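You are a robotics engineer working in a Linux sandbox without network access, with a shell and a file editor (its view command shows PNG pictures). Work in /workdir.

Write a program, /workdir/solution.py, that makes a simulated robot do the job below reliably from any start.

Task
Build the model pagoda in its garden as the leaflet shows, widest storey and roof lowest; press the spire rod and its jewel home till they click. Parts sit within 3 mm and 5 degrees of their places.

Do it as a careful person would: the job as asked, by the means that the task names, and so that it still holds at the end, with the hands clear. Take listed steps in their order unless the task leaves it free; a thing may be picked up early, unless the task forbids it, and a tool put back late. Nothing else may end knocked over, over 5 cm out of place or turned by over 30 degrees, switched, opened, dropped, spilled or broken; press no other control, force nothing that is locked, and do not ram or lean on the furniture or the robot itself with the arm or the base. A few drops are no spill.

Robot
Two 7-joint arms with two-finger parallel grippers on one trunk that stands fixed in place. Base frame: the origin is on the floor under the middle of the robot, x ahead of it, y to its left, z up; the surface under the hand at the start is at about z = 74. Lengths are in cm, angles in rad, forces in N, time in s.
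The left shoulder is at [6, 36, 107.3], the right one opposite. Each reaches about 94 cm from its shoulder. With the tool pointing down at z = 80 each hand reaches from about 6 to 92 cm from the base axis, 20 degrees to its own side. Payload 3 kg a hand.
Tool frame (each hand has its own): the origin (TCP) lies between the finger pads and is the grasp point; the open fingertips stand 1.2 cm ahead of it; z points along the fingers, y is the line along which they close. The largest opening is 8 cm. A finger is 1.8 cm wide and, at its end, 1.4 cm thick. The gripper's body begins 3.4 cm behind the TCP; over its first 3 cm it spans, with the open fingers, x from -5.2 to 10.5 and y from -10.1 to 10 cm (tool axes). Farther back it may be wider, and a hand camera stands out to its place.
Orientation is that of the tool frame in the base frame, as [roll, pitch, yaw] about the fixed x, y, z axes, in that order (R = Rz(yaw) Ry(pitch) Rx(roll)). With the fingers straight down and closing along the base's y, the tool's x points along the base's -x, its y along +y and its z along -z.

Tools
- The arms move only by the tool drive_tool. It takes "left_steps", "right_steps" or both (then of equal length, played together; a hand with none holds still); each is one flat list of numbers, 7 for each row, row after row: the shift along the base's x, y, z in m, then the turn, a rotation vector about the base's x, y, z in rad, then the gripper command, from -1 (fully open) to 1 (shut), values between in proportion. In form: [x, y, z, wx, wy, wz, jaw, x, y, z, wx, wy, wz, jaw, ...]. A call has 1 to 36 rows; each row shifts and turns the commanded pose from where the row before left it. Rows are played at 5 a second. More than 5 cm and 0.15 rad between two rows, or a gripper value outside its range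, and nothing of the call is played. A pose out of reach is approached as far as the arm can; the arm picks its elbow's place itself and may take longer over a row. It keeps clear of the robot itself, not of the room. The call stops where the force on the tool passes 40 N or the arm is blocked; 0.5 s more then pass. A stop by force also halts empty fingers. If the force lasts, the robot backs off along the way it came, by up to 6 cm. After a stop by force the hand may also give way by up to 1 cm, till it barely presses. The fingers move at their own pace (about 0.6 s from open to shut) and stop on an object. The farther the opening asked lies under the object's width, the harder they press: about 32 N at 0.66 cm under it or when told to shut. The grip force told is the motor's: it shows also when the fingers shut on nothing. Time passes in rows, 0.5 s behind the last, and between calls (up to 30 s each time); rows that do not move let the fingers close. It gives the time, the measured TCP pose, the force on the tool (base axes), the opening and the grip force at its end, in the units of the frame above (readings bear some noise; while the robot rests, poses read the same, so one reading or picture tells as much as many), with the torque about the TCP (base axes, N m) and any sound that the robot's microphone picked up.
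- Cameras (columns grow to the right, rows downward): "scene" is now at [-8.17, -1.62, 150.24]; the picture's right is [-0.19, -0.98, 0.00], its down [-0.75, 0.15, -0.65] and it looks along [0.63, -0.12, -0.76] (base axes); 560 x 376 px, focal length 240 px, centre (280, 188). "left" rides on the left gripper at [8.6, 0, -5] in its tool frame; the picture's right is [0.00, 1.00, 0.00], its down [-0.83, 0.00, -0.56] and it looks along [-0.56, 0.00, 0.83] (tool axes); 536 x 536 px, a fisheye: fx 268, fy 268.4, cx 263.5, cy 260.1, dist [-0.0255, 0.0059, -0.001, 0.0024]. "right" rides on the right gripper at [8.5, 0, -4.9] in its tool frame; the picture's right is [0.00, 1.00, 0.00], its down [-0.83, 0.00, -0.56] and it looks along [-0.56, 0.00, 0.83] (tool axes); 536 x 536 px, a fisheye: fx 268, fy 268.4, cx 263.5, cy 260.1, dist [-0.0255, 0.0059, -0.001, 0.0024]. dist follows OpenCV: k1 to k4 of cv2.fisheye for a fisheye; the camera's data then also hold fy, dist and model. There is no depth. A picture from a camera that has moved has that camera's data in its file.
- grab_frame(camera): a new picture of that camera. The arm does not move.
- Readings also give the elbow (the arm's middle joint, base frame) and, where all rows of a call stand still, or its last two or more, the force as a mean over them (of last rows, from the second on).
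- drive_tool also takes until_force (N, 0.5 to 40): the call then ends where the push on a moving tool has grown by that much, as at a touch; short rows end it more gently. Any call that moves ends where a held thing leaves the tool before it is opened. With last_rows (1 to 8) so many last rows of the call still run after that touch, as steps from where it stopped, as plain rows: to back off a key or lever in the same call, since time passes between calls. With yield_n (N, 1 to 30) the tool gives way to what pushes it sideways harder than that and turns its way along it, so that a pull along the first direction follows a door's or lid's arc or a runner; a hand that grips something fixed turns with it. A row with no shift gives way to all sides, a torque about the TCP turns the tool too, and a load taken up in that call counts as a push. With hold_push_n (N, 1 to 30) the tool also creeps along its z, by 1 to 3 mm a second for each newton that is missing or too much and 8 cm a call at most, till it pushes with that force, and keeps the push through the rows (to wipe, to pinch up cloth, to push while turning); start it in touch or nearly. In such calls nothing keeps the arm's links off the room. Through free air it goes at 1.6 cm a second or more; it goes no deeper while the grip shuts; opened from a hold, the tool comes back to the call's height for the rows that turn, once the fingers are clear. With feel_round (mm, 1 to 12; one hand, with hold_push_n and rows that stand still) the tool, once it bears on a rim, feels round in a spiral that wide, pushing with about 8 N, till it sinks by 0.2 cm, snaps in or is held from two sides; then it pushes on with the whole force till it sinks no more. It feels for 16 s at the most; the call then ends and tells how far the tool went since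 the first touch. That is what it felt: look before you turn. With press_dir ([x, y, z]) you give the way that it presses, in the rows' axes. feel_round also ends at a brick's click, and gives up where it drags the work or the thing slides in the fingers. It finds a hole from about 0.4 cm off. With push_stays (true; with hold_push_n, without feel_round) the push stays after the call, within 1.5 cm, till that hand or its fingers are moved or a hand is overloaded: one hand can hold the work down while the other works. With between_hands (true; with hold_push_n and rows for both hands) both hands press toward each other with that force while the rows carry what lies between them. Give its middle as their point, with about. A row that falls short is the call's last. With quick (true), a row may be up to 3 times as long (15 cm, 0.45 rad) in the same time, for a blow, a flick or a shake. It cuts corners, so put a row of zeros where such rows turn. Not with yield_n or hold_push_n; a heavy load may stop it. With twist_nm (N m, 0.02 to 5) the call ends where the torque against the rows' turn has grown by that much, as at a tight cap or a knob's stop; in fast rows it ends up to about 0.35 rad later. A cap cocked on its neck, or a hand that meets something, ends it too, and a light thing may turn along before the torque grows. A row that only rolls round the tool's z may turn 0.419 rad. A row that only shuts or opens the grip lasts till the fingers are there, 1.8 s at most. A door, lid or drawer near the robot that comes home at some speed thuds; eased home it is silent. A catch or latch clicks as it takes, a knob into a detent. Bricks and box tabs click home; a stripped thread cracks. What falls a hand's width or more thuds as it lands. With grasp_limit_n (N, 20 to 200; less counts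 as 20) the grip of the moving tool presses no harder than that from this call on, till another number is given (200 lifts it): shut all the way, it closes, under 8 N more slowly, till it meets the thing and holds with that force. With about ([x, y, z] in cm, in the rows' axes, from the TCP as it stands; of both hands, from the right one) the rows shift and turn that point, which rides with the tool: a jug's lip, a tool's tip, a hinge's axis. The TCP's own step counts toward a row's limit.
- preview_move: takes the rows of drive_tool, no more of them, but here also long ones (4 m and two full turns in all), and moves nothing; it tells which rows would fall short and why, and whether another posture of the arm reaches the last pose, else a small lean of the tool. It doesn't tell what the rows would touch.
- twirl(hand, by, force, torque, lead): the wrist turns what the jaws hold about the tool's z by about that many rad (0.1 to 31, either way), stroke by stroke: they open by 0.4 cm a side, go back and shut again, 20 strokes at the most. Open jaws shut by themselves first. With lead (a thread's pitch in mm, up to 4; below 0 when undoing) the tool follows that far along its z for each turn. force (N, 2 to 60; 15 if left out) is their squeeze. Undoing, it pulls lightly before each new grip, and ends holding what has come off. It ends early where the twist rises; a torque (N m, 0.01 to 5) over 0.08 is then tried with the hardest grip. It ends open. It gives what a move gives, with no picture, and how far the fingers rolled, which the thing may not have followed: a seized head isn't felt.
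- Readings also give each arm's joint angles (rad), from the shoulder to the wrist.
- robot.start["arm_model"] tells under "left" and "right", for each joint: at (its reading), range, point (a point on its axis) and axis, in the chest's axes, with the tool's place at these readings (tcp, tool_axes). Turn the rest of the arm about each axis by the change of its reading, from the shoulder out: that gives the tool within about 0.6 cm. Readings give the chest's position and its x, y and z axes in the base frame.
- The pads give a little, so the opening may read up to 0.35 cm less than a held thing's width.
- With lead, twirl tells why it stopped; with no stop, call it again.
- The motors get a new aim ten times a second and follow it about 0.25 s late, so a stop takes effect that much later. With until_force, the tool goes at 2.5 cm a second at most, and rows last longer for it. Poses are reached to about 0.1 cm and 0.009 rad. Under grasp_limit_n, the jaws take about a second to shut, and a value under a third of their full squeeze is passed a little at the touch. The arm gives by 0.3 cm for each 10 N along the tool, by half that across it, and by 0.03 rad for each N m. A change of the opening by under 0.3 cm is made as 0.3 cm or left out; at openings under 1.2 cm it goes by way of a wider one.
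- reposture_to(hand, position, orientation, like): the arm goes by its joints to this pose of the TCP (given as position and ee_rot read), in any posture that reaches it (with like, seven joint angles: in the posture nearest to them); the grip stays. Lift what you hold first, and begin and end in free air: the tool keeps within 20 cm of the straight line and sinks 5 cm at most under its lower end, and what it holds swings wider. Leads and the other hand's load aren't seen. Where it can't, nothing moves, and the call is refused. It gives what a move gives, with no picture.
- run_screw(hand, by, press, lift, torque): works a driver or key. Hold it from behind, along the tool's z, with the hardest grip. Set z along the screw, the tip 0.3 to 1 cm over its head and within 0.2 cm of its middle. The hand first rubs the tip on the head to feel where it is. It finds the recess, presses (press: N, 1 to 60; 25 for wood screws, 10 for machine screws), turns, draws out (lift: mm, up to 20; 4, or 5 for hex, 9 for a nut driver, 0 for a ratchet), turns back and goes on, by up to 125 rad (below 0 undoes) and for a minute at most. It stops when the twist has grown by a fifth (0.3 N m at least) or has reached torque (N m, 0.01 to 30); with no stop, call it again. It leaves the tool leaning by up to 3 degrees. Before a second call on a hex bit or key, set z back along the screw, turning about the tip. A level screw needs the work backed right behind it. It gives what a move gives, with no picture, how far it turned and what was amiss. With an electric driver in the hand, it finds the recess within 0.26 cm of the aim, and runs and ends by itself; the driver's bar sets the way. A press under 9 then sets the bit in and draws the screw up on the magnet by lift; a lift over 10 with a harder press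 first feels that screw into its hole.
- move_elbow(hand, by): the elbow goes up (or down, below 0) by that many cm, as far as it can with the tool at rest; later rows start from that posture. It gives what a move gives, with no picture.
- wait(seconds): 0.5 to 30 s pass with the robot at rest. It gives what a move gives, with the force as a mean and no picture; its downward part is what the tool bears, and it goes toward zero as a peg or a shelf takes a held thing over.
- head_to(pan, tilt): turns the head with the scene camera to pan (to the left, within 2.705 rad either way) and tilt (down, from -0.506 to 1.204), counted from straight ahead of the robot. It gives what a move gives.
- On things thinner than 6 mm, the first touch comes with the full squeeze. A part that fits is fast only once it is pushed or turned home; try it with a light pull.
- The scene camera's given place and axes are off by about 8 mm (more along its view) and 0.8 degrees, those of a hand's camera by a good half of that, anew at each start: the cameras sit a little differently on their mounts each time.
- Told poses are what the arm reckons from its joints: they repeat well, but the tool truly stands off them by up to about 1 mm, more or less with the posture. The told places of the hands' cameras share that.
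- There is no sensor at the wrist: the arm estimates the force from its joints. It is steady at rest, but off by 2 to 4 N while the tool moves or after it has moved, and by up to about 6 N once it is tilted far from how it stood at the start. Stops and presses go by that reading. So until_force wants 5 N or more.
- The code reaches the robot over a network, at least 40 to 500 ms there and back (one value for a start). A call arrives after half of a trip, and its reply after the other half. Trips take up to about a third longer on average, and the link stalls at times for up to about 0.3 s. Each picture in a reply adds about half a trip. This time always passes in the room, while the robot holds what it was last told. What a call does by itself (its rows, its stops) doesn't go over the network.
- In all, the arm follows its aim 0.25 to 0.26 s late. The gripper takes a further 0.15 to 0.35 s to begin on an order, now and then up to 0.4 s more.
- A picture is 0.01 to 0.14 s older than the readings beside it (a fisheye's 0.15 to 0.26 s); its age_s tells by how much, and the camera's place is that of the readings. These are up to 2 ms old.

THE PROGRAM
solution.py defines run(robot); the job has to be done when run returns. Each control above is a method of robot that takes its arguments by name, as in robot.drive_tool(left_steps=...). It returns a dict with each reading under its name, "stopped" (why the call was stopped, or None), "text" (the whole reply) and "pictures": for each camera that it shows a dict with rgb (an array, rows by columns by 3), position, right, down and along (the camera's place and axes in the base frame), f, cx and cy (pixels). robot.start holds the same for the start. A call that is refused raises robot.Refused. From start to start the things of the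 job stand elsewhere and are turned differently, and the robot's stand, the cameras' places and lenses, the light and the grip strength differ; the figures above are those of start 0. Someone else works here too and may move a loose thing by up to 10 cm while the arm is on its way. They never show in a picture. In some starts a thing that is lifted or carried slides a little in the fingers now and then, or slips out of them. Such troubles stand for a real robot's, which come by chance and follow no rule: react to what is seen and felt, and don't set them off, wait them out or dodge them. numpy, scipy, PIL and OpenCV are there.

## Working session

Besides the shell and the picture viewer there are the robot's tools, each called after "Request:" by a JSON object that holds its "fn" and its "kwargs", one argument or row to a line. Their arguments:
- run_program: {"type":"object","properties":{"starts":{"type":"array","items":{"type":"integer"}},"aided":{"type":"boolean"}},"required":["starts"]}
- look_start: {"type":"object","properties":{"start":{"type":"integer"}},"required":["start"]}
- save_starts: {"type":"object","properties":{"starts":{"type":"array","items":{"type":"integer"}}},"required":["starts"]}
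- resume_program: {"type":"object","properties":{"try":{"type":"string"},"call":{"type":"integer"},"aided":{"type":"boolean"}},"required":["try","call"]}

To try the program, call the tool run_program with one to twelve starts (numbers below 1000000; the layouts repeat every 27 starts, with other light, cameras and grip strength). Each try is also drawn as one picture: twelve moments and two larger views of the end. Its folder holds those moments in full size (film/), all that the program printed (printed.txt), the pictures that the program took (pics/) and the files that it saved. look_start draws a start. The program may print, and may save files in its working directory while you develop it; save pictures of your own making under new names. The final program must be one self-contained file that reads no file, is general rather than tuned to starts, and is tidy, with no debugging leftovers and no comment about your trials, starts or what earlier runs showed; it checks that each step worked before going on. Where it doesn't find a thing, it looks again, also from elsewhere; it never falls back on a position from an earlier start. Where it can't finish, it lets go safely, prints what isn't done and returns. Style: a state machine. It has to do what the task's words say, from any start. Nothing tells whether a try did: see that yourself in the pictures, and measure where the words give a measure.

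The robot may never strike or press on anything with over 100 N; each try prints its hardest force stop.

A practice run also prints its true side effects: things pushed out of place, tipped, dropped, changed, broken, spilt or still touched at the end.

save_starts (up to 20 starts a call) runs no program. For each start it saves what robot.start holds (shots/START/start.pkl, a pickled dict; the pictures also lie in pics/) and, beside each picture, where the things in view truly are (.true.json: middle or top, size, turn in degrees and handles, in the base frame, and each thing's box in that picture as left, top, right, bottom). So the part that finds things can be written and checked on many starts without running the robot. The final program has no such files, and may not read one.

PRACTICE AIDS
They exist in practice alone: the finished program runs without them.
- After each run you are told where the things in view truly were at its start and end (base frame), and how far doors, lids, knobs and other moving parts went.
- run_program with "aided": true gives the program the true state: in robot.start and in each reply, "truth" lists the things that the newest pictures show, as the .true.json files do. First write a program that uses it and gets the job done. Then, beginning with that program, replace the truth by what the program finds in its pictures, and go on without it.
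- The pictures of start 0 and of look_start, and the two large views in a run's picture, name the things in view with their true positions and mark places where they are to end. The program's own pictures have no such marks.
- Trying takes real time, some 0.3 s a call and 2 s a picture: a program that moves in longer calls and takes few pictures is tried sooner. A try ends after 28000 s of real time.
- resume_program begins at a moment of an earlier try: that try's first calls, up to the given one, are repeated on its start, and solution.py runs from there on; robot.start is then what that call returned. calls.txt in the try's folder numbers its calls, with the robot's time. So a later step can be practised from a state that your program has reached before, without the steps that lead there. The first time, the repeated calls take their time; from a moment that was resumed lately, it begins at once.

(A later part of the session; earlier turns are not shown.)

```bash
cd /workdir && cat src/5_*
```

```text
# ---------------------------------------------------------------- what is on the table

LEVEL = np.eye(3)[:2]


def patches(mask):
    """The pixels of each connected patch of a mask, the largest first."""
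    count, numbers, stats, _ = cv2.connectedComponentsWithStats(mask.astype(np.uint8))
    found = []
    for number in 1 + np.argsort(-stats[1:, cv2.CC_STAT_AREA])[:40]:
        left, top, wide, high, _ = stats[number]
        found.append(np.argwhere(numbers[top:top + high, left:left + wide] == number)[:, ::-1] + (left, top))
    return found


def spots_at(view, pixels, height):
    """Where the rays through these pixels come down to this height."""
    rays = view.lens.rays[view.index(pixels)] @ view.pose[:3, :3].T
    return view.eye + rays * ((view.eye[2] - height) / np.maximum(-rays[..., 2], 0.05))[..., None]


def spot_garden(view):
    """The garden as one picture shows it, or None."""
    lawns = [patch for patch in patches(view.labels == GREEN)[:2] if len(patch) > 1500]
    poses = []
    for lawn, ground in product(lawns, TABLE + np.linspace(-1.5, 1.5, 11)):
        (x, y), _, angle = cv2.minAreaRect(np.float32(spots_at(view, lawn, ground + LAWN)[:, :2]))
        poses += [frame((x, y, ground)) @ yawed(angle * DEGREE + side * QUARTER) for side in range(4)]
    matches = search(GARDEN, poses, grid(LEVEL, 1.2, 0.12), [view], [])[:4]
    for garden in matches:
        fit([Freedom([garden], frame(garden.middle), (1, 1, 1, 0.02, 0.02, 0.05))], [view], [], (5, 4, 3, 2, 2))
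        garden.quality = in_work_area(garden.middle) * agreement(garden, [view], [])
    return max((garden for garden in matches if garden.quality > 0.5), key=lambda match: match.quality, default=None)


def calibrate(arm, garden, sightings):
    """Fits the arm's camera mount, so that views from all sides agree on where the garden is."""
    views = [view for view, _ in sightings]
    garden.pose = frame((*garden.pose[:2, 3], TABLE)) @ yawed(yaw_of(garden.pose))
    for view, seen in sightings:
        drift = inverse(view.told @ arm.mount) @ garden.pose @ inverse(seen.pose) @ view.pose
        view.drift = np.r_[drift[:3, 3], turn_between(np.eye(4), drift)]
    for reaches in (3, 2), (4, 3, 2, 2, 1.5):
        fit([Freedom([garden], garden.pose, (2, 2, 0.015, 0.001, 0.001, 0.05))], views, [], reaches, arm)
        for view in views:
            view.drift = np.zeros(6)


def spot_leaflet(views, garden):
    """The leaflet, found by its green plan of the garden, or None."""
    plan = placed(pitched(0.6), (0, -15, 5))
    matches = []
    for view in views:
        for patch in patches(view.labels == GREEN)[:6]:
            spot = spots_at(view, patch.mean(0), TABLE + plan[2])
            if len(patch) > 150 and spot[0] > garden.middle[0] + 15 and length(spot - view.eye) < 45:
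                poses = [frame(spot) @ yawed(yaw * DEGREE) @ frame(-plan) for yaw in range(-15, 16, 3)]
                matches += search(LEAFLET, poses, grid(LEVEL, 3, 0.25), [view], [])[:1]
    matches = sorted(matches, key=lambda match: -match.quality)[:3]
    for leaflet in matches:
        near = views_of(placed(leaflet.pose, plan), views, [], 4)
        fit([Freedom([leaflet], leaflet.pose, (1, 1, 0.2, 0.005, 0.05, 0.1))], near, [], (5, 4, 3, 2))
        leaflet.quality = agreement(leaflet, near, [])
    return max((match for match in matches if match.quality > 0.3), key=lambda match: match.quality, default=None)


CLUES = {WOOD: [RACK, *ROOFS[:4]], RED: STOREYS, GREEN: [TREE], GOLD: [ROOFS[4], ROD, DOME, RINGS, JEWEL],
         STONE: [LANTERN, STAIR]}
LEAST_AREA = {WOOD: 3, RED: 2, GREEN: 2.5, GOLD: 0.7, STONE: 4.5}
PLAUSIBLE, CONVINCING = 0.45, 0.56


@dataclass(eq=False)
class Clue:
    """A patch of colour that no known thing explains."""
    view: View
    colour: int
    pixels: np.ndarray

    def __post_init__(self):
        self.centre = self.pixels.mean(0)
        self.spot = spots_at(self.view, self.centre, TABLE + (4 if self.colour == GREEN else 1.5))
        self.distance = length(self.spot - self.view.eye)
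        self.area = len(self.pixels) * (self.distance / self.view.lens.focal[0]) ** 2
        self.rank = self.distance - 3 * np.sqrt(self.area)

    def covered_by(self, body):
        if length(self.spot - body.middle) > 25:
            return np.zeros(len(self.pixels), bool)
        solid, backdrop, slates = silhouettes(self.view, [body])
        return grown(solid | slates | backdrop & (self.colour == WOOD), 7)[self.view.index(self.pixels)]


def grown(mask, size):
    return cv2.dilate(np.uint8(mask), np.ones((size, size))) > 0


def silhouettes(view, bodies):
    """Masks of where the bodies show. Lawn and rack, and the roofs' slates, on which things may lie, have their own."""
    masks = np.zeros((3, *view.labels.shape), bool)
    for body in bodies:
        pixels, _, colours = view.render(body, 3)
        layer = (colours == body.kind.colour) * ((body.kind in (GARDEN, RACK)) + 2 * (body.kind in ROOFS))
        masks[layer, pixels[:, 1], pixels[:, 0]] = True
    return [grown(mask, 3) for mask in masks]


def clues_in(view, colours, bodies):
    solid, backdrop, slates = silhouettes(view, [*bodies, *view.hands])
    for colour in colours:
        mask = (view.labels == colour) & ~grown(solid | backdrop & (colour in (WOOD, GREEN)), 7)
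        if colour == STONE:
            light = np.log(view.smoothed()[..., 1])
            mask &= cv2.GaussianBlur(abs(light - cv2.GaussianBlur(light, (0, 0), 2.2)), (0, 0), 2) > 0.016
            mask &= ~grown(solid | slates, 15) & ~(grown(backdrop, 15) & grown(~backdrop, 9))
        mask = cv2.morphologyEx(np.uint8(mask), cv2.MORPH_OPEN, np.ones((4, 4) if colour in (WOOD, STONE) else (2, 2)))
        for patch in patches(cv2.morphologyEx(mask, cv2.MORPH_CLOSE, np.ones((5, 5)))):
            yield Clue(view, colour, patch)


def views_of(point, views, others, most=3):
    """The nearest views that show this point."""
    views = sorted(views, key=lambda view: length(view.eye - point))
    return [view for view in views if not view.hidden(point[None], others)[0]][:most]


def guesses(kind, clue, others, fallen):
    """Groups of resting poses that would put a thing of this kind under the clue."""
    grounds = [TABLE]
    for body in others:
        if body.kind in (GARDEN, RACK) and kind.shape.radius < 6:
            top = TABLE + (LAWN if body.kind is GARDEN else body.shape.high[2])
            local = placed(inverse(body.pose), spots_at(clue.view, clue.centre, top + 1))
            if (abs(local[:2]) < body.shape.high[:2] + 2).all():
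                grounds.append(top)
    for tip, ground in product((UPRIGHT, *kind.tips, *kind.tumbles * fallen), grounds):
        if kind is ROD and tip is UPRIGHT:
            if ground == TABLE:
                continue
            ground -= 1.1
        period, reach = 2 * np.pi, kind.shape.radius
        if tip is UPRIGHT:
            period, reach = period / kind.fold if kind.fold else 0.01, length(kind.shape.high[:2])
        height = placed(kind.rest(tip, 0, 0, 0, ground), kind.shape.middle)[2] + (kind in ROOFS)
        x, y, _ = spots_at(clue.view, clue.centre, height)
        yield [kind.rest(tip, x, y, yaw, ground) for yaw in np.arange(0, period, np.clip(0.5 / reach, 0.03, 0.3))]


def identify(clue, views, others, handled):
    """The thing that best explains a clue, or None."""
    views = [clue.view] + [view for view in views_of(clue.spot, views, []) if view is not clue.view][:2]
    spread = np.ptp(spots_at(clue.view, clue.pixels, TABLE + 1.5)[:, :2], axis=0).max()
    taken = np.array([other.middle for other in others if other.kind in PARTS] + [(0, 0, 0)])
    best, best_merit = None, 0
    for kind in CLUES[clue.colour]:
        if clue.colour == WOOD and (kind is RACK) != (clue.area > 45):
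            continue
        reach = np.clip(spread / 2 - 0.5 * kind.shape.radius, 0.9, 3.5) + (kind is RACK or clue.colour == STONE)
        for poses in guesses(kind, clue, others, kind in handled):
            shifts = grid(LEVEL, reach, 0.2)
            shifts = shifts[length(placed(poses[0], kind.shape.middle) + shifts[:, None] - taken).min(1) > 1.5]
            if len(shifts):
                body = best_fit(search(kind, poses, shifts, views[:2], others)[:8 if kind is TREE else 2], views, others)
                covered = clue.covered_by(body).mean()
                merit = body.quality * (0.6 + 0.4 * covered)
                if merit > best_merit and covered > 0.25 and length(body.middle - taken).min() > 1.3:
                    best, best_merit = body, merit
    return best


def attitudes(kind, step):
    """Poses, about this angle apart, in which the kind may lean on other things."""
    steepest = 0.9 if kind in ROOFS else QUARTER if kind in (*STOREYS, ROD, RINGS) else np.pi
    swings = grid(LEVEL, steepest, step)
    spins = np.arange(0, 2 * np.pi / kind.fold, step) if kind.fold and kind is not TREE else [0]
    return [frame(turn=swing) @ yawed(spin) for swing in swings[length(swings) < steepest + step / 2] for spin in spins]


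def meeting_point(clues):
    """The point in space at which the views' clues agree best."""
    views = list(dict.fromkeys(clue.view for clue in clues))
    points = np.vstack([spots_at(clue.view, clue.centre, TABLE + np.arange(0.4, 28, 0.2)) for clue in clues])
    misses = [np.min([length(view.project(points) - clue.centre) for clue in clues if clue.view is view], 0) for view in views]
    return points[(sum(misses) - 1e3 * (points[:, 2] < min(view.eye[2] for view in views) - 6)).argmin()]


def spot_stray(kind, point, views, others):
    """The best fit of a thing of this kind, in any attitude, whose telling colour shows about this point."""
    def free(body):
        return Freedom([body], frame(body.middle), (0.5, 0.5, 0.5, 0.15, 0.15, 0.15))

    step = np.clip(1 / kind.shape.radius, 0.17, 0.36)
    anchor = (0, 0, kind.shape.high[2] - 0.4) if kind in ROOFS else kind.shape.middle
    cube = np.array(list(product(range(-4, 5), repeat=3)))
    matches = search(kind, [frame(point) @ pose @ frame(-np.array(anchor)) for pose in attitudes(kind, step)],
                     cube * np.clip(kind.shape.radius / 12, 0.15, 0.3), views, others)[:8]
    poses = [turned_about(match.middle, turn * step / 2.5) @ match.pose for match in matches
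             for turn in cube[abs(cube).max(1) < 2]]
    body = best_fit(search(kind, poses, cube * 0.08, views, others)[:12], views, others, free)
    downhill = np.arctan2(-body.pose[2, 1], -body.pose[2, 0])
    body.pose = alike(kind, body.pose, body.pose @ yawed(downhill))
    return body


def overlap(one, other):
    """Whether the core of one body would lie well inside the other."""
    core = placed(inverse(other.pose) @ one.pose, (one.shape.skin + one.shape.middle) / 2)
    top = np.minimum(other.shape.high, (99, 99, LAWN if other.kind is GARDEN else 99))
    return other.kind is not LEAFLET and ((core > other.shape.low) & (core < top)).all(1).mean() > 0.3


class Scene:
    """What is known of the things in the room."""

    def __init__(self, garden):
        self.garden, garden.built = garden, True
        self.bodies = [garden]
        self.middle = garden.middle[:2]
        self.handled = set()     # kinds that may have tumbled

    def on_table(self, spot):
        return (abs(spot[:2] - self.middle - (1.5, 0)) < (36, 62)).all()

    def add(self, body):
        """Takes in a body unless a likelier one fills its place; tells whether it did."""
        rivals = [other for other in self.bodies if overlap(body, other) or body.kind is other.kind is RACK]
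        if any(rival.built or rival.quality > body.quality for rival in rivals):
            return False
        self.bodies = [other for other in self.bodies if other not in rivals] + [body]
        return True

    def all_of(self, kind):
        return [body for body in self.bodies if body.kind is kind]

    def lacks(self, colour):
        return any(len(self.all_of(kind)) < kind.count for kind in CLUES[colour])

    def missing(self):
        return [kind for kind in PARTS if len(self.all_of(kind)) < kind.count]

    def doubtful(self):
        """Loose things of which there seem to be too many, while their like is missing."""
        kinds = [kind for colour in CLUES if self.lacks(colour) for kind in CLUES[colour]]
        return sorted((body for body in self.bodies if body.kind in kinds and not body.built
                       and len(self.all_of(body.kind)) > body.kind.count), key=lambda body: body.quality)

    def forget(self, body):
        self.bodies = [other for other in self.bodies if other is not body]

    def update(self, views):
        self.review(views)
        self.discover(views, 35)

    def model(self):
        """The garden and all that is built on it, free to move a little as one."""
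        built = [body for body in self.bodies if body.built]
        level = levelled(self.garden.pose) @ inverse(self.garden.pose)
        for body in built:
            body.pose = level @ body.pose
        return Freedom(built, frame(built[-1].middle), (0.5, 0.5, 0.2, 0.002, 0.002, 0.03))

    def play(self):
        """The play in each joint of the pagoda, from the top down."""
        pagoda = [body for body in self.bodies if body.built and body.kind not in (GARDEN, TREE, STAIR, LANTERN)]
        gives = [0.01 if body.kind is ROD else 1e-4 for body in pagoda]
        return [Freedom(pagoda[i:], pagoda[i].pose, (0.025, 0.025, 0.01, give, give, 0.004))
                for i, give in enumerate(gives)][::-1]

    def move_model(self, move):
        for body in self.bodies:
            if body.built:
                body.pose = move @ body.pose

    def model_fit(self, guesses, views):
        """Tries fits from these guesses of how the model has moved; gives the best one's support and move."""
        built, start, outcomes = self.model().bodies, self.garden.pose, []
        for guess in guesses:
            self.move_model(guess)
            fit([self.model()], views, self.bodies, (6, 5, 4, 3, 2))
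            move = self.garden.pose @ inverse(start)
            outcomes.append((evidence(built, views, self.bodies)[0] - 0.02 * bool(outcomes), move))
            self.move_model(inverse(move))
        return max(outcomes, key=lambda outcome: outcome[0])

    def register(self, views):
        """Finds the model in each view, and shifts the views till they agree on it; tells whether any shows it."""
        guesses = [np.eye(4), *map(frame, circle(0.35, 0, 6))]
        fits = [(view, *self.model_fit(guesses, [view])) for view in views]
        moves = [(view, move) for view, support, move in fits if support > PLAUSIBLE]
        for view, move in moves:
            view.told = moves[0][1] @ inverse(move) @ view.told
            view.pose = view.told @ view.arm.mount
        if moves:
            self.move_model(moves[0][1])
        return bool(moves)

    def locate_model(self, views):
        """Fits the model to the views, wherever near by it may have been pushed; tells whether they show it."""
        if self.register(views):
            return True
        poses = [self.garden.pose @ yawed(yaw * DEGREE) for yaw in range(-30, 31, 2)]
        matches = search(GARDEN, poses, grid(LEVEL, 11, 0.2), views, [])[:3]
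        support, move = self.model_fit([match.pose @ inverse(self.garden.pose) for match in matches], views)
        if support > 0.35:
            self.move_model(move)
        return self.register(views)

    def telling(self, clue, reach):
        return (self.lacks(clue.colour) and clue.distance < reach and self.on_table(clue.spot)
                and LEAST_AREA[clue.colour] < clue.area < 200)

    def clues_to(self, kind, views, reach=32):
        """The clues in these views that may stem from a missing thing of this kind, the likeliest first."""
        colours = [colour for colour in CLUES if kind in CLUES[colour]]
        clues = [clue for view in views for clue in clues_in(view, colours, self.bodies) if self.telling(clue, reach)]
        return sorted(clues, key=lambda clue: clue.rank)

    def discover_stray(self, kind, near, views):
        """Adds a missing thing that leans or lies on others, about this point, if the views agree on it."""
        clues = [clue for clue in self.clues_to(kind, views, 45) if length(clue.spot - near) < 0.6 * clue.distance]
        if len({clue.view for clue in clues}) > 1:
            body = spot_stray(kind, meeting_point(clues), views, self.bodies)
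            self.bodies += [body] * bool(body.quality > CONVINCING)

    def discover(self, views, reach=42):
        """Adds the missing things that these views show."""
        for colours in (WOOD,), (RED, GREEN, GOLD), (STONE,):
            colours = [colour for colour in colours if self.lacks(colour)]
            clues = [clue for view in views if colours for clue in clues_in(view, colours, self.bodies)]
            while clues := [clue for clue in clues if self.telling(clue, reach)]:
                clue = min(clues, key=lambda clue: clue.rank)
                body = identify(clue, views, self.bodies, self.handled)
                if body and body.quality > CONVINCING and self.add(body):
                    rests = [(each, each.pixels[~each.covered_by(body)]) for each in clues]
                    clues = [Clue(each.view, each.colour, rest) for each, rest in rests
                             if 0.25 * len(each.pixels) < len(rest) <= len(each.pixels) - (each is clue)]
                else:
                    clues.remove(clue)

    def review(self, views, reach=24):
        """Corrects the loose things that these views show well, and forgets those that are gone."""
        for body in [body for body in self.bodies if not (body.kind is LEAFLET or body.built or body.held)]:
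            others = [other for other in self.bodies if other is not body]
            skin = placed(body.pose, body.shape.skin)
            near = [view for view in views
                    if length(view.eye - body.middle) < reach and view.hidden(skin, others).mean() < 0.4]
            if near:
                poses = [turned_about(body.middle, (0, 0, yaw)) @ body.pose for yaw in (0, -0.12, 0.12)]
                matches = search(body.kind, poses, grid(LEVEL, 0.6, 0.1), near, others)[:1]
                match = best_fit([Body(body.kind, body.pose), *matches], near, others)
                body.pose, body.quality = match.pose, match.quality
                if body.quality < PLAUSIBLE and evidence([body], near, others)[1] < 0.75:
                    self.forget(body)

    def spheres(self, without=()):
        return np.vstack([body.spheres() for body in self.bodies if body not in without and not body.held])
```

```bash
cd /workdir && cat src/6_* src/7_*
```

```text
# ---------------------------------------------------------------- plans

SPARE_OPENING = 1.3
HOVER = 4.5
AWKWARD = 3.5


@dataclass(eq=False)
class Slot:
    """A place in the model."""
    kind: Kind
    base: "Slot"             # the slot of the part that takes it
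    seat: np.ndarray         # its pose on that part
    depth: float             # how far it slides home
    drop: float = 0.0        # how far above its seat it is let go
    snaps: bool = False
    body: Body = None
    tries: int = 0
    foreseen: bool = False

    @property
    def pose(self):
        return (self.base.body or self.base).pose @ self.seat

    @property
    def place(self):
        """Its pose were there no play in the joints below it."""
        return self.base.place @ self.seat if self.base else self.body.pose

    @property
    def target(self):
        return self.pose @ lifted(self.drop)


def leaflet_steps(garden):
    ground = Slot(GARDEN, None, np.eye(4), 0, body=garden)
    sockets = [(TREE, TREE_SEAT), (STAIR, STAIR_SEAT)] + [(LANTERN, seat) for seat in LANTERN_SEATS]
    slots = [Slot(kind, ground, frame(seat), LAWN + 0.02 - seat[2]) for kind, seat in sockets]
    below, seat, depth = ground, frame(PAGODA_SEAT), 1.04
    for storey, roof in zip(STOREYS, ROOFS):
        slots.append(Slot(storey, below, seat, depth))
        slots.append(Slot(roof, slots[-1], lifted(STOREY_HEIGHT - PLUG_LENGTH), PLUG_LENGTH))
        below, seat, depth = slots[-1], lifted(ROOF_DECK), 1.12
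    rod, bare = Slot(ROD, below, lifted(CAP_TOP - ROD_DEPTH), ROD_DEPTH, snaps=True), ROD_LENGTH - ROD_DEPTH
    return slots + [rod, Slot(DOME, rod, lifted(ROD_DEPTH), bare, drop=1.3),
                    Slot(RINGS, rod, lifted(ROD_DEPTH + DOME_HEIGHT), bare - DOME_HEIGHT),
                    Slot(JEWEL, rod, lifted(ROD_LENGTH - JEWEL_DEPTH), JEWEL_DEPTH, snaps=True)]


@lru_cache(maxsize=None)
def holds_on(kind):
    """Tool poses on a part, by side and style, with the width between the pads and a cost for each."""
    pad = np.array(list(product(np.linspace(-0.7, 0.7, 8), [-6], np.linspace(-0.9, 1.0, 16))))
    styles = [(tilt * DEGREE, shift * way) for tilt in np.arange(-97.5, 98, 7.5) for shift in kind.shifts
              for way in ((np.sign(tilt),) if tilt else (1, -1) if shift else (1,))]
    own = Body(kind, np.eye(4)).spheres()
    tools, widths, costs = [], [], []
    for side, (tilt, shift) in product(range(kind.sides), styles):
        width, floor = (values[side % len(values)] for values in (kind.widths, kind.floors))
        height = floor + 1.2 * abs(np.cos(tilt)) + 0.9 * abs(np.sin(tilt))
        tool = yawed(2 * np.pi * side / kind.sides) @ pointing((-shift, 0, height), 0, tilt)
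        touch = kind.shape.cast(placed(tool, pad), np.tile(tool[:3, 1], (len(pad), 1)))[0].min()
        fits = OPEN - 1 > width < 12.2 - 2 * touch and box_gap(tool[None], PALM_BOXES + CAMERA_BOXES, own, -99)[0] > 0.1
        tools.append(tool)
        widths.append(width)
        costs.append(0.9 * abs(shift) / np.sqrt(width / 2) if fits else np.inf)
    return [np.reshape(values, (kind.sides, len(styles), *np.shape(values[0]))) for values in (tools, widths, costs)]


def crowding(arm, tool, joints, width, spheres, least=0.05):
    """A cost for how little room the hand has on its way down to a pose; inf if it has none."""
    way = np.array([lifted(height) @ tool for height in (0, 1.5, 4)])
    finger_gap = box_gap(way, finger_boxes(width) + finger_boxes(width + SPARE_OPENING), spheres).min()
    palm_gap = min(box_gap(way, PALM_BOXES + CAMERA_BOXES, spheres).min(), arm.link_gap(joints[None], spheres)[0] - 1)
    if finger_gap < least or palm_gap < least + 0.25:
        return np.inf
    return 2 * max(0.6 - finger_gap, 0) + max(1.7 - palm_gap, 0)


class Reach:
    """For each hold, how awkward it is for an arm with the part at a pose; inf where it can't be done."""

    def __init__(self, arm, kind, pose, spheres, usable, picking):
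        holds, self.widths, hold_costs = holds_on(kind)
        self.arm, self.kind, self.tools = arm, kind, pose @ holds
        self.spheres = spheres[length(spheres[:, :2] - pose[:2, 3]) < 45]
        tilts = np.arccos(np.clip(-self.tools[..., 2, 2], -1, 1)) / (30 * DEGREE)
        slants = abs(self.tools[..., 2, 1])
        usable = usable & np.isfinite(hold_costs) & (slants < (0.65 if picking else 0.15)) & (tilts < (1.9 if picking else 3.3))
        if picking:
            costs = hold_costs + tilts + 0.3 * tilts ** 2 + 6 * slants
        else:
            # The other hand's camera is to come near, and to see round parts from the side of a finger.
            costs = 0.3 * tilts + 1.5 * np.maximum(arm.sign * self.tools[..., 1, 2], 0)
            costs += 0.6 * (not kind.fold) * self.tools[..., 0, 1] ** 2
        self.costs = np.where(usable, costs, np.inf)
        self.joints, self.checked = np.zeros((*usable.shape, 7)), ~usable
        if usable.any():
            self.joints[usable], strain = arm.solve(self.tools[usable])
            self.costs[usable] += np.maximum(strain, arm.solve(lifted(HOVER) @ self.tools[usable])[1])
        for tool in arm.shunned:
            near = length(self.tools[..., :3, 3] - tool[:3, 3]) < 2.5
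            unlike = ((self.tools[..., :3, :3] - tool[:3, :3]) ** 2).sum((2, 3))
            self.costs += near * (0.7 + 2.5 * np.exp(-unlike / 0.6))

    def check(self, *hold):
        """Adds the crowding to a hold's cost, once; tells whether that was still to do."""
        if self.checked[hold]:
            return False
        self.costs[hold] += crowding(self.arm, self.tools[hold], self.joints[hold], self.widths[hold], self.spheres)
        self.checked[hold] = True
        return True


@dataclass
class Transfer:
    """One arm takes a body by a hold and puts it down at a pose: in a slot, or else on the table."""
    arm: Arm
    body: Body
    hold: np.ndarray
    width: float
    target: np.ndarray
    slot: Slot
    cost: float


def as_lump(body, pose, floor):
    """The body taken for a thing with this pose that may be pinched from any side, down to this height."""
    shape = Shape()
    shape.solid(UNSEEN, placed(inverse(pose) @ body.pose, body.shape.corners))
    widths = 2 * abs(shape.corners[0] @ placed(yawed(QUARTER), circle(1, 0, 24)).T).max(0)
    return Kind("lump", shape.finish(), UNSEEN, 0, tuple(widths), (floor,), (0, 0.5))


class Planner:
    """Chooses arm and hold among these bodies, and where to set a part down when one hold won't do."""

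    def __init__(self, arms, bodies):
        self.arms, self.bodies = arms, bodies

    def spheres(self, without, arm=None):
        return np.vstack([body.spheres() for body in self.bodies if body is not without]
                         + [other.parked for other in self.arms if arm and other is not arm])

    def picks(self, body, pose, kind=None):
        return [Reach(arm, kind or body.kind, pose, self.spheres(body, arm), True, True) for arm in self.arms]

    def transfer(self, body, picks, target, slot=None):
        """The best way to bring a body to a target, or to a pose that looks the same; None if there is none."""
        kind, best = picks[0].kind, None
        holds, widths, _ = holds_on(kind)
        steps = range(0, kind.sides, kind.sides // (kind.fold or kind.sides)) if lean(target) < 0.2 else [0]
        turned_sides = np.add.outer(steps, range(kind.sides)) % kind.sides
        for pick in picks:
            usable = np.any([np.roll(np.isfinite(pick.costs), step, 0) for step in steps], 0)
            place = Reach(pick.arm, kind, target, self.spheres(body, pick.arm), usable, False)
            while (totals := pick.costs + place.costs[turned_sides]).min() < (best.cost if best else np.inf):
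                step, side, style = np.unravel_index(totals.argmin(), totals.shape)
                if not pick.check(side, style) and not place.check(turned_sides[step, side], style):
                    turned = target @ yawed(2 * np.pi * steps[step] / kind.sides)
                    best = Transfer(pick.arm, body, holds[side, style], widths[side, style], turned, slot, totals.min())
        return best

    def direct(self, body, pose, slot):
        return self.transfer(body, self.picks(body, pose), slot.target, slot)

    def free_spots(self, body, near):
        """Spots on the table with room for this body and a hand: handy ones near a point come first."""
        spheres = self.spheres(body)[::4]
        spots = np.array(list(product(np.arange(38, 72, 2.5), self.bodies[0].middle[1] + np.arange(-40, 41, 2.5))))
        room = np.array([length(spheres[:, :2] - spot).min() for spot in spots]) - body.shape.radius
        costs = length(spots - near[:2]) / 15 + abs(spots[:, 0] - 50) / 10 + np.maximum(8 - room, 0)
        chosen = []
        for spot in spots[room > 2][np.argsort(costs[room > 2])]:
            if len(chosen) < 3 and all(length(spot - other) > 12 for other in [*chosen, body.middle[:2]]):
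                chosen.append(spot)
        return chosen

    def moves(self, body):
        """Transfers to free spots: those that leave the body upright first, then those that leave it lying."""
        kind, picks = body.kind, self.picks(body, body.pose)
        tips = [UPRIGHT] * (kind is not ROD) + [tip for tip in kind.tips if tip is kind.tip_of(body.pose)]
        for tip, spot in product(tips, self.free_spots(body, body.middle)):
            yaws = {0: (0,), 1: range(0, 360, 90), 4: (0, 45)}[kind.fold] if tip is UPRIGHT else range(0, 360, 45)
            transfers = [self.transfer(body, picks, kind.rest(tip, *spot, yaw * DEGREE)) for yaw in yaws]
            yield from sorted(filter(None, transfers), key=lambda transfer: transfer.cost)

    def pinch(self, body, pose, floor, targets):
        """The first transfer to one of the targets that takes the body as a lump, not by its usual holds."""
        picks, offset = self.picks(body, pose, as_lump(body, pose, floor)), inverse(body.pose) @ pose
        for transfer in filter(None, (self.transfer(body, picks, target @ offset) for target in targets)):
            return replace(transfer, hold=offset @ transfer.hold, target=transfer.target @ inverse(offset))
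        return None

    def pinch_out(self, body):
        """A transfer that moves the body to a free spot as it lies, pinched from whichever side has room."""
        foot = np.r_[body.middle[:2], placed(body.pose, body.shape.corners)[:, 2].min()]
        targets = [frame((*spot, TABLE) - foot) @ body.pose for spot in self.free_spots(body, body.middle)]
        return self.pinch(body, frame(foot), 0.15, targets)

    def righting(self, body):
        """A transfer that rolls a tumbled body over, so that it comes to rest one face nearer to upright."""
        kind = body.kind
        if kind.tip_of(body.pose) not in kind.tumbles:
            return None
        tip = np.array(kind.tip_of(body.pose))
        goal = max((rest for rest in np.array([UPRIGHT, *kind.tumbles]) if 0 <= rest @ tip < tip @ tip - 0.1
                    and abs(np.cross([*rest, 0], [*tip, 0])[2]) < 0.1), key=length)
        axis = body.pose[:3, :2] @ unit(tip)
        halfway = frame(body.middle, axis * length(tip - goal) / 2) @ yawed(np.arctan2(-axis[0], axis[1]))
        spots = [body.middle[:2], *self.free_spots(body, body.middle)]
        yaws = np.arctan2(axis[1], axis[0]) - np.arctan2(tip[1], tip[0]) + np.arange(8) * QUARTER / 2
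        targets = [kind.rest(goal + short * unit(tip), *spot, yaw) for short in (0, 0.15, 0.3) for spot in spots for yaw in yaws]
        return self.pinch(body, halfway, -0.25, targets)

    def fetch(self, body, slot, later, limit=np.inf):
        """A transfer to a spot from which the body can later go into its slot at a cost under the limit."""
        ways = [(first.cost + second.cost, first) for first in islice(self.moves(body), 8)
                if (second := later.direct(body, first.target, slot)) and second.cost < limit]
        return min(ways, key=lambda way: way[0])[1] if ways else None

    def making_room(self, body):
        """A transfer that clears a neighbour out of the way of a body."""
        skin = body.spheres()[::5, None, :3]
        gaps = {other: length(other.spheres()[::3, :3] - skin).min() for other in self.bodies
                if other.kind in PARTS and other.kind is not ROD and not other.built and other is not body}
        for other in sorted((other for other in gaps if gaps[other] < 9), key=gaps.get):
            for transfer in self.moves(other):
                if length(transfer.target[:2, 3] - body.middle[:2]) > 14:
                    return transfer
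        return None

    def choice(self, slot):
        """The loose part that best fills a slot, and its direct transfer if it has one."""
        bodies = sorted((body for body in self.bodies if body.kind is slot.kind and not body.built),
                        key=lambda body: -body.quality)[:slot.kind.count]
        return min(((body, self.direct(body, body.pose, slot)) for body in bodies),
                   key=lambda pair: pair[1].cost if pair[1] else np.inf, default=(None, None))

    def detour(self, body, slot, later):
        return self.fetch(body, slot, later) or self.righting(body) or self.pinch_out(body) or self.making_room(body)

    def plan(self, slot):
        """The next transfer towards filling this slot, or None."""
        body, transfer = self.choice(slot)
        return transfer or body and self.detour(body, slot, self)

    def foresee(self, slots):
        """A transfer that fetches a part now which the growing model would cut off; None if there is none."""
        later = Planner(self.arms, list(self.bodies))
        for slot in slots:
            body, transfer = later.choice(slot)
            if body and not slot.foreseen:
                early = (self.detour(body, slot, later) if not transfer
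                         else transfer.cost > AWKWARD and self.fetch(body, slot, later, transfer.cost - 1.5))
                if early:
                    return early
            slot.foreseen = True
            later.bodies = [other for other in later.bodies if other is not body] + [Body(slot.kind, slot.pose, built=True)]
        return None
# ---------------------------------------------------------------- bringing a part to its slot

def lookouts(observer, builder, slot, bodies, spheres):
    """Poses from which the observer sees how the builder's load meets its slot, the best first."""
    mouth = placed(slot.pose, (0, 0, slot.depth))
    skin = builder.load.shape.skin
    foot = skin[skin[:, 2] < 0.7]
    foot = placed(builder.load.pose, foot[::1 + len(foot) // 16])
    points = np.vstack([foot, foot - (0, 0, builder.load.pose[2, 3] - mouth[2] - 0.1)])
    screens = [builder.blind(False)] + [body for body in bodies if body not in (builder.load, slot.base.body)]
    sight = unit(placed(builder.pose, CAMERA) - mouth)
    best_rise = 12 if slot.kind in ROOFS else 22
    choices = list(product(range(0, 360, 15), (0, 12, 22, 34), (20, 22, 24, 26, 29, 33, 38), (0, 16, 32)))
    tools = np.array([vantage(mouth, yaw * DEGREE, rise * DEGREE, distance, (56 - rise - upright) * DEGREE)
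                      for yaw, rise, distance, upright in choices])
    joints, costs = observer.solve(tools)
    eyes = tools[:, :3, :3] @ CAMERA + tools[:, :3, 3]
    costs += [abs(rise - best_rise) / 15 + distance / 6 + upright / 60 for _, rise, distance, upright in choices]
    costs += 3 * (unit(eyes - mouth) @ sight) ** 2
    if not slot.kind.fold:
        costs -= 2 * abs(unit((eyes - mouth)[:, :2]) @ builder.pose[:2, 1])
    weighed = np.zeros(len(tools), bool)
    while np.isfinite(costs.min()):
        i = costs.argmin()
        if weighed[i]:
            costs[i] = np.inf
            yield tools[i]
            continue
        weighed[i] = True
        gap = min(box_gap(tools[i:i + 1], hand_boxes(OPEN), spheres)[0], observer.link_gap(joints[i:i + 1], spheres)[0] - 1)
        costs[i] += 5 * blocked(eyes[i], points, screens).mean() + max(2 - gap, 0) if gap > 1.5 else np.inf


def in_hand(arm):
    """How a load may sit differently from what is thought."""
    return lambda body: Freedom([body], arm.pose, (0.2, 0.08, 0.2, 0.01, 0.025, 0.01))


def measure_load(arm, views, others):
    """Finds where the load sits in the hand, allowing for a slip; tells whether it is there."""
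    body, tool = arm.load, arm.pose
    others = [other for other in others if other is not body]
    near = search(body.kind, [body.pose], grid(tool[:3, ::2].T, 0.3, 0.05), views, others)
    match = best_fit([Body(body.kind, body.pose), *near], views, others, in_hand(arm))
    poses = [turned_about(tool[:3, 3], tool[:3, 1] * turn * DEGREE) @ match.pose for turn in range(-36, 37, 4)]
    slipped = search(body.kind, poses, grid(tool[:3, ::2].T, 1.2, 0.08), views, others)[:4]
    slipped = best_fit(slipped, views, others, in_hand(arm))
    if slipped.quality > match.quality + 0.14:
        match = slipped
    body.pose, body.quality = match.pose, match.quality
    if body.kind is TREE:
        measure_spin(arm, views)
    arm.grip = inverse(tool) @ body.pose
    return body.quality > 0.35


def measure_spin(arm, views):
    """Finds how the square peg of the held tree is turned, unless an earlier look showed it as clearly."""
    tree, pegs = arm.load, []
    for spin in np.arange(-45, 45, 7.5) * DEGREE:
        peg = Body(TREE_PEG, tree.pose @ yawed(spin))
        fit([Freedom([peg], peg.pose, (0.03, 0.03, 0.03, 1e-4, 1e-4, 0.1))], views, [tree], (3, 2, 1.5))
        pegs.append((evidence([peg], views, [tree])[0], yaw_of(inverse(tree.pose) @ peg.pose)))
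    support, spin = max(pegs)
    if support > arm.spin_support:
        tree.pose, arm.spin_support = tree.pose @ yawed(spin), support + 0.1


def measure_joint(arm, scene, views):
    """Fits the load and the model together."""
    fit([in_hand(arm)(arm.load), *scene.play(), scene.model()], views, scene.bodies, (4, 3, 2, 1.5, 1.5))
    arm.grip = inverse(arm.pose) @ arm.load.pose


def measure_seating(body, slot, scene, views):
    """Finds a part that was let go at its slot; gives its pose relative to its seat."""
    def loosely(match):
        return Freedom([match], match.pose, (0.1, 0.1, 0.2, 0.02, 0.02, 0.02))

    others = [other for other in scene.bodies if other is not body]
    scene.register(views)
    matches = [Body(body.kind, alike(body.kind, slot.pose, body.pose)), Body(body.kind, body.pose)]
    match = best_fit(matches, views, others, loosely)
    body.pose = match.pose
    fit([loosely(body), *scene.play(), scene.model()], views, others, (4, 3, 2, 1.5))
    body.quality = agreement(body, views, others)
    return inverse(alike(body.kind, slot.pose, body.pose)) @ body.pose
```

```bash
cd /workdir && cat src/8_*
```

```text
# ---------------------------------------------------------------- the job

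# Yaw, rise and tilt in degrees of the views round the garden, for the right arm; the left one's are mirrored.
CALIBRATION_VIEWS = [(0, 50, 0), (-55, 68, -15), (90, 35, 25), (172, 58, -5), (50, 70, -20)]
# Where to try next, in x and y, when a part meets the rim of its slot.
PECKS = [(0, 0), (0, 0), (1, 0), (-1, 0), (0, 1), (0, -1), (0.9, 0.9), (-0.9, -0.9), (0.9, -0.9), (-0.9, 0.9)]
MOST_TRIES = 8
FAR, NEAR = 1.2, 0.35       # heights over a slot's mouth at which the load is measured


class Job:
    """The state machine. Each state is a method that returns the next one."""

    def __init__(self, robot):
        self.rig = Rig(robot)
        self.scene = self.slot = self.transfer = self.origin = None
        self.slots, self.views = [], []
        self.searches = self.pecks = self.looks = 0

    # ---- helpers

    @property
    def arm(self):
        return self.transfer.arm

    def obstacles(self):
        return self.scene.spheres() if self.scene else np.zeros((0, 4))

    def park(self, arm):
        parked = length(arm.pose[:3, 3] - arm.park[:3, 3]) < 2 or self.rig.travel(arm, arm.park, self.obstacles())
        if parked and arm.twist > 0.25:
            self.rig.untwist(arm)
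        return parked

    def reach(self, arm, pose):
        """Takes an empty hand to a pose, by way of its parking place if the arm has become twisted."""
        if arm.twist > 1.1:
            self.park(arm)
        return self.rig.travel(arm, pose, self.obstacles())

    def make_way(self, arm):
        """Parks the other arm, if need be after this one."""
        other = self.rig.other(arm)
        return self.park(other) or not arm.load and self.park(arm) and self.park(other)

    def bring(self, pose):
        """Takes the loaded hand to a pose; tells whether it got there."""
        arm = self.arm
        arrived = arm.holding and self.make_way(arm) and self.rig.travel(arm, pose, self.obstacles())
        if not arrived:
            self.rig.set_jaws(arm, arm.asked)
        return arrived

    def look_from(self, arm, poses, most=None):
        """Views from those of the poses that the arm can get to."""
        self.make_way(arm)
        arm.asked = OPEN
        views = (self.rig.look(arm) for pose in poses if self.reach(arm, pose))
        return list(islice(views, most))

    def look_at(self, point, distance, yaw):
        """A view of a point, along about this yaw."""
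        for arm in sorted(self.rig.arms, key=lambda arm: -arm.sign * (point[1] - self.scene.middle[1])):
            poses = [vantage(point, yaw + turn * DEGREE, 58 * DEGREE, distance * far, 0)
                     for far in (1, 1.3) for turn in (0, 50, -50, 110, -110, 180)]
            if views := self.look_from(arm, poses, 1):
                return views
        return []

    def examine(self, kind, spot, yaw):
        """Looks from three sides at a spot where a missing thing may be."""
        views = [view for turn in (0, 1.2, -1.2) for view in self.look_at(spot, 21, yaw + turn)]
        self.scene.update(views)
        if kind in self.scene.missing():
            self.scene.discover_stray(kind, spot, views)

    def look_both(self):
        return [self.rig.look(self.arm), self.rig.look(self.rig.other(self.arm))]

    def rise(self, height):
        self.rig.drive(self.arm, straight(self.arm.aim, lifted(height) @ self.arm.pose, 1))

    def let_go(self):
        """Opens the fingers and draws the hand up."""
        arm = self.arm
        if arm.load:
            arm.load.held, arm.load = False, None
        self.rig.set_jaws(arm, self.transfer.width + SPARE_OPENING)
        self.rise(HOVER)

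    def has_room(self, tool):
        spheres = self.scene.spheres([self.transfer.body])
        return crowding(self.arm, tool, self.arm.joints, self.transfer.width, spheres, -0.15) < np.inf

    def over_slot(self, height):
        """The tool pose that holds the load this high over its seat."""
        seat, load = self.slot.pose, self.arm.load
        twist = wrapped(yaw_of(inverse(seat) @ self.scene.garden.pose), QUARTER)
        seat = seat @ yawed(np.clip(twist, -0.004, 0.004))
        return alike(load.kind, seat, load.pose) @ lifted(height) @ inverse(self.arm.grip)

    def gap(self):
        """How far the load still is over its seat."""
        return (inverse(self.slot.pose) @ self.arm.load.pose)[2, 3]

    def push(self, height, force, stride=0.15):
        """Lowers the load along its slot's axis to this height over its seat, or till it meets this force."""
        goal = frame(self.slot.pose[:3, 2] * (height - self.gap())) @ self.arm.pose
        return self.rig.creep(self.arm, goal, stride, force)

    def retry(self, failed_tool=None):
        if failed_tool is not None:
            self.arm.shunned.append(failed_tool)
        self.slot.tries += 1
        return self.choose

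    # ---- states: getting to know the table

    def find_garden(self):
        for arm in self.rig.arms:
            for pose in [arm.pose] + [pointing((50, y * arm.sign, TABLE + 28)) for y in (0, 25, 50)]:
                for view in self.look_from(arm, [pose]):
                    if garden := spot_garden(view):
                        self.scene = Scene(garden)
                        return self.calibrate
        return self.finish

    def calibrate(self):
        """Looks at the garden from all sides to learn how each camera sits on its hand."""
        garden = self.scene.garden
        for arm in self.rig.arms[::-1]:
            centre = garden.middle + (0, 2 * arm.sign, 0)
            views = self.look_from(arm, [vantage(centre, -arm.sign * yaw * DEGREE, rise * DEGREE, 22, tilt * DEGREE)
                                         for yaw, rise, tilt in CALIBRATION_VIEWS])
            sightings = [(view, seen) for view in views if (seen := spot_garden(view))]
            if len(sightings) > 1:
                calibrate(arm, garden, sightings)
            self.views += views
        self.slots = leaflet_steps(garden)
        return self.survey

    def survey(self):
        for arm in self.rig.arms:
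            y = self.scene.middle[1] + arm.sign * np.array([13, 13, 39, 39])
            self.views += self.look_from(arm, [pointing((*spot, TABLE + 20)) for spot in zip((45, 73, 73, 45), y)])
        self.scene.bodies += filter(None, [spot_leaflet(self.views, self.scene.garden)])
        self.scene.discover(self.views)
        self.views = []
        return self.choose

    def search(self):
        """Looks again for what is missing: closely at doubtful things, then all over the table from a new side."""
        scene, yaw = self.scene, self.searches * 2.0
        self.searches += 1
        for body in scene.doubtful():
            if body in scene.doubtful():
                views = self.look_at(body.middle, 19, yaw) + self.look_at(body.middle, 19, yaw + 1.2)
                scene.forget(body)
                scene.discover(views, 30)
        last_seen = self.arm.pose[:3, 3] * (1, 1, 0) + (0, 0, TABLE) if self.transfer else scene.garden.middle
        spots = [np.array([x, scene.middle[1] + y, TABLE]) for x in (40, 60, 80) for y in (-44, -22, 0, 22, 44)]
        views, examined = [], []
        for spot in [last_seen] + sorted(spots, key=lambda spot: length(spot - last_seen)):
            if not scene.missing():
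                break
            views = views[-2:] + self.look_at(spot, 25, yaw)
            scene.review(views[-1:])
            scene.discover(views, 35)
            for kind in scene.missing():
                for clue in scene.clues_to(kind, views[-1:])[:2]:
                    if kind in scene.missing() and all(length(clue.spot - other) > 4 for other in examined):
                        examined.append(clue.spot)
                        self.examine(kind, clue.spot, yaw)
        self.slot.tries += 2 * (self.slot.kind in scene.missing())
        return self.choose

    # ---- states: taking a part

    def choose(self):
        """Plans the next transfer."""
        slots = [slot for slot in self.slots if not slot.body]
        if not slots or slots[0].tries >= MOST_TRIES:
            return self.finish
        self.slot, missing = slots[0], self.scene.missing()
        loose = [body for body in self.scene.all_of(self.slot.kind) if not body.built]
        if not loose or missing and not self.searches:
            return self.search
        planner = Planner(self.rig.arms, self.scene.bodies)
        transfer = not slots[-1].foreseen and planner.foresee(slots) or planner.plan(self.slot)
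        if not transfer:
            self.scene.forget(loose[0])
            self.slot.tries += 2
            return self.search
        self.transfer = transfer
        return self.approach

    def approach(self):
        """Goes over the part and looks whether it still lies as planned."""
        arm, body, hold = self.arm, self.transfer.body, self.transfer.hold
        planned = body.pose @ hold
        self.make_way(arm)
        arm.asked = min(self.transfer.width + SPARE_OPENING, OPEN)
        if not self.reach(arm, lifted(HOVER) @ planned):
            return self.retry(planned)
        self.scene.update([self.rig.look(arm)])
        tool = body.pose @ hold
        moved = length(tool[:3, 3] - planned[:3, 3]) > 0.8 or length(turn_between(tool, planned)) > 0.2
        return self.grasp if body in self.scene.bodies and not moved and self.has_room(tool) else self.retry()

    def grasp(self):
        """Comes down on the part and shuts the fingers."""
        arm, transfer = self.arm, self.transfer
        body, tool = transfer.body, transfer.body.pose @ transfer.hold
        self.origin = body.pose
        self.scene.handled.add(body.kind)
        self.rig.drive(arm, straight(arm.aim, lifted(HOVER) @ tool, 1))
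        if self.rig.creep(arm, tool):
            self.rig.set_jaws(arm, 0, grasp_limit_n=20 if body.kind is TREE else 200)
            if (transfer.width - 0.4 if transfer.slot else 0.3) < arm.opening < transfer.width + 0.25:
                return self.lift
        arm.shunned.append(tool)
        return self.recover

    def lift(self):
        """Raises the part; the tree's peg shows best now, against the table."""
        arm, body = self.arm, self.transfer.body
        body.held, arm.load = True, body
        arm.grip, arm.width, arm.spin_support = inverse(self.transfer.hold), arm.opening, 0
        self.pecks, self.looks, self.rig.clicked = 0, 0, False
        if body.kind is TREE:
            # Fingers that go on closing would squeeze the cone out, should it slide.
            self.rig.set_jaws(arm, max(arm.opening - 0.35, 0))
        self.rise(HOVER)
        if body.kind is TREE and arm.holding and self.transfer.slot:
            measure_load(arm, [self.rig.look(arm)], self.scene.bodies)
        return self.carry

    def recover(self):
        """The hand has missed or lost its part: looks for it afresh."""
        self.let_go()
        self.scene.forget(self.transfer.body)
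        self.scene.update([self.rig.look(self.arm)])
        return self.retry()

    def carry(self):
        arm, slot = self.arm, self.transfer.slot
        goal = self.transfer.target @ inverse(arm.grip)
        height = slot.depth - slot.drop + FAR if slot else FAR
        nearer = frame((*12 * unit(arm.points[0, :2] - arm.pose[:2, 3]), 6)) @ arm.pose
        arrived = self.bring(lifted(height) @ goal) or self.bring(nearer) and self.bring(lifted(height) @ goal)
        if not arm.holding:
            return self.recover
        if not arrived:
            arm.shunned.append(goal)
            return self.take_back
        return self.watch if slot else self.set_down

    def take_back(self):
        """Brings a load that can't be placed back to where it came from, or else to a free spot."""
        arm, tool = self.arm, self.origin @ self.transfer.hold
        self.slot.tries += 1
        tool = turned_about(tool[:3, 3], turn_onto((tool @ arm.grip)[:3, 2], self.origin[:3, 2])) @ tool
        for spot in [tool[:2, 3], *Planner(self.rig.arms, self.scene.bodies).free_spots(arm.load, tool[:3, 3])]:
            if self.bring(frame((*spot - tool[:2, 3], 2)) @ tool):
                break
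        return self.set_down if arm.holding else self.recover

    def set_down(self):
        """Lowers the load till it touches, and looks how it has come to rest."""
        arm = self.arm
        lowest = placed(arm.load.pose, arm.load.shape.corners)[:, 2].min()
        self.rig.creep(arm, lifted(TABLE - 0.15 - lowest) @ arm.pose, 0.25, 6)
        self.let_go()
        self.scene.update([self.rig.look(arm)])
        return self.choose

    # ---- states: fitting it

    def watch(self):
        """Brings the other hand's camera beside the slot."""
        arm, slot = self.arm, self.slot
        observer = self.rig.other(arm)
        hand = np.vstack([arm.spheres(), arm.load.spheres()])
        stroke = [hand + (0, 0, height - FAR, 0) for height in (slot.drop - slot.depth, FAR, HOVER)]
        observer.asked = OPEN
        for pose in islice(lookouts(observer, arm, slot, self.scene.bodies, np.vstack([self.obstacles(), *stroke])), 40):
            if self.rig.travel(observer, pose, np.vstack([self.obstacles(), arm.load.spheres()])):
                break
        return self.align

    def align(self):
        """Measures the load against its slot, and steers it till it hangs just over the mouth."""
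        arm, slot, scene = self.arm, self.slot, self.scene
        views, expected = self.look_both(), slot.pose
        self.looks += 1
        if not arm.holding:
            self.let_go()
            return self.verify
        if not scene.locate_model(views) or not measure_load(arm, views, scene.bodies) or self.looks > 6:
            return self.take_back
        if length(slot.pose[:3, 3] - expected[:3, 3]) > 1:
            self.transfer.target = alike(slot.kind, slot.target, arm.load.pose)
            return self.carry
        measure_joint(arm, scene, views)
        if not self.has_room(self.over_slot(slot.drop)):
            return self.take_back
        goal = self.over_slot(slot.depth + NEAR)
        miss = inverse(goal @ arm.grip) @ arm.load.pose
        if length(miss[:3, 3]) < 0.25 and length(turn_between(goal, arm.pose)) < 3 * DEGREE:
            return self.tip_in if slot.kind is STAIR else self.insert
        self.rig.steer(arm, goal)
        return self.align

    def insert(self):
        """Pushes the load home; after each stop it goes on from where the chamfers have led it."""
        slot = self.slot
        aside = np.array([*PECKS[self.pecks], 0]) * (0.14 if slot.kind.fold else 0.09)
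        self.rig.steer(self.arm, frame(aside) @ self.over_slot(slot.depth + 0.2))
        for force in 8, 12, 16:
            before = self.gap()
            if self.push(slot.drop - 0.15, force) or not slot.drop + 0.25 < self.gap() < before - 0.04:
                break
        if self.gap() > slot.depth - 0.35:
            return self.back_off
        return self.press if slot.snaps else self.release

    def tip_in(self):
        """Leads a part without chamfers in by one corner, and stands it up against the socket's walls."""
        arm, depth = self.arm, self.slot.depth
        seat = self.over_slot(0) @ arm.grip @ frame(np.array([*PECKS[self.pecks], 0]) * 0.1)

        def tool(x, y, z, tip):
            tipped = turned_about((-1.1, 1.49, 0.2), tip * np.array([-8, -12, 0]) * DEGREE)
            return seat @ frame((x, y, depth + z)) @ tipped @ inverse(arm.grip)

        self.rig.steer(arm, tool(0.25, -0.25, 0.3, 1))
        way = (0.25, -0.25, -0.2, 1), (-0.1, 0.07, -0.2, 1), (-0.15, 0.07, -0.2, 0), (-0.13, 0.04, -depth - 0.15, 0)
        for waypoint in way:
            if not self.rig.creep(arm, tool(*waypoint), 0.15, 10):
                break
        if 0.25 < self.gap() < depth - 0.1:
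            self.push(-0.15, 16)
        return self.release if self.gap() < depth - 0.35 else self.back_off

    def back_off(self):
        """Lifts the load off the rim for another go."""
        self.rise(self.slot.depth + NEAR - min(self.gap(), self.slot.depth))
        self.pecks, self.looks = self.pecks + 1, 0
        return self.align if self.pecks < len(PECKS) else self.take_back

    def press(self):
        """Presses harder and harder till the part clicks."""
        for force in 14, 20, 26, 32:
            if not self.rig.clicked:
                self.push(-1.2, force, 0.1)
        return self.release

    def release(self):
        """Takes up the play in the pagoda's joints so that the load stands on its axis, and lets go."""
        arm, slot = self.arm, self.slot
        aside = (slot.place - arm.load.pose)[:2, 3] * (slot.base.base is not None)
        self.rig.steer(arm, frame((*aside.clip(-0.35, 0.35), 0)) @ arm.pose)
        self.let_go()
        return self.press_top if slot.snaps and not self.rig.clicked else self.verify

    def press_top(self):
        """Presses a part that the grip could not bring home with a fingertip on its top."""
        arm, slot = self.arm, self.slot
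        top = placed(slot.pose, (0, 0, slot.kind.shape.high[2]))
        self.rig.set_jaws(arm, 0)
        self.make_way(arm)
        for yaw in 0, 0.8, -0.8, 1.6, -1.6:
            tool = pointing(top, yaw) @ frame((0, 0.65, -1.2))
            if self.rig.travel(arm, lifted(2) @ tool, np.vstack([self.obstacles(), self.transfer.body.spheres()])):
                for force in 14, 22, 30:
                    if not self.rig.clicked:
                        self.rig.creep(arm, lifted(-1.2) @ tool, 0.1, force)
                self.rise(HOVER)
                break
        self.rig.set_jaws(arm, OPEN)
        return self.verify

    def verify(self):
        """Looks whether the part sits in its slot."""
        slot, scene, body = self.slot, self.scene, self.transfer.body

        def seated(views):
            miss = measure_seating(body, slot, scene, views)[:3, 3]
            if slot.snaps:
                return self.rig.clicked
            return body.quality > 0.3 and length(miss[:2]) < 0.3 and miss[2] < slot.drop + 0.3

        done = seated(self.look_both())
        self.park(self.rig.other(self.arm))
        done = done or seated(self.look_at(body.middle, 20, 0.7) + self.look_at(body.middle, 20, -0.7))
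        scene.forget(body)
        scene.bodies += [body] * bool(done or body.quality > 0.3)
        if not done:
            return self.retry()
        body.pose, body.built, slot.body = alike(body.kind, slot.pose, body.pose), True, body
        return self.choose

    def finish(self):
        """Takes the hands away and tells what isn't done."""
        for arm in self.rig.arms * 2:
            self.park(arm)
        undone = [slot.kind.name for slot in self.slots if not slot.body] if self.slots else ["garden not found"]
        if undone:
            print("Not done:", ", ".join(undone))
        return None


def run(robot):
    job = Job(robot)
    state = job.find_garden
    while state:
        state = state()
```

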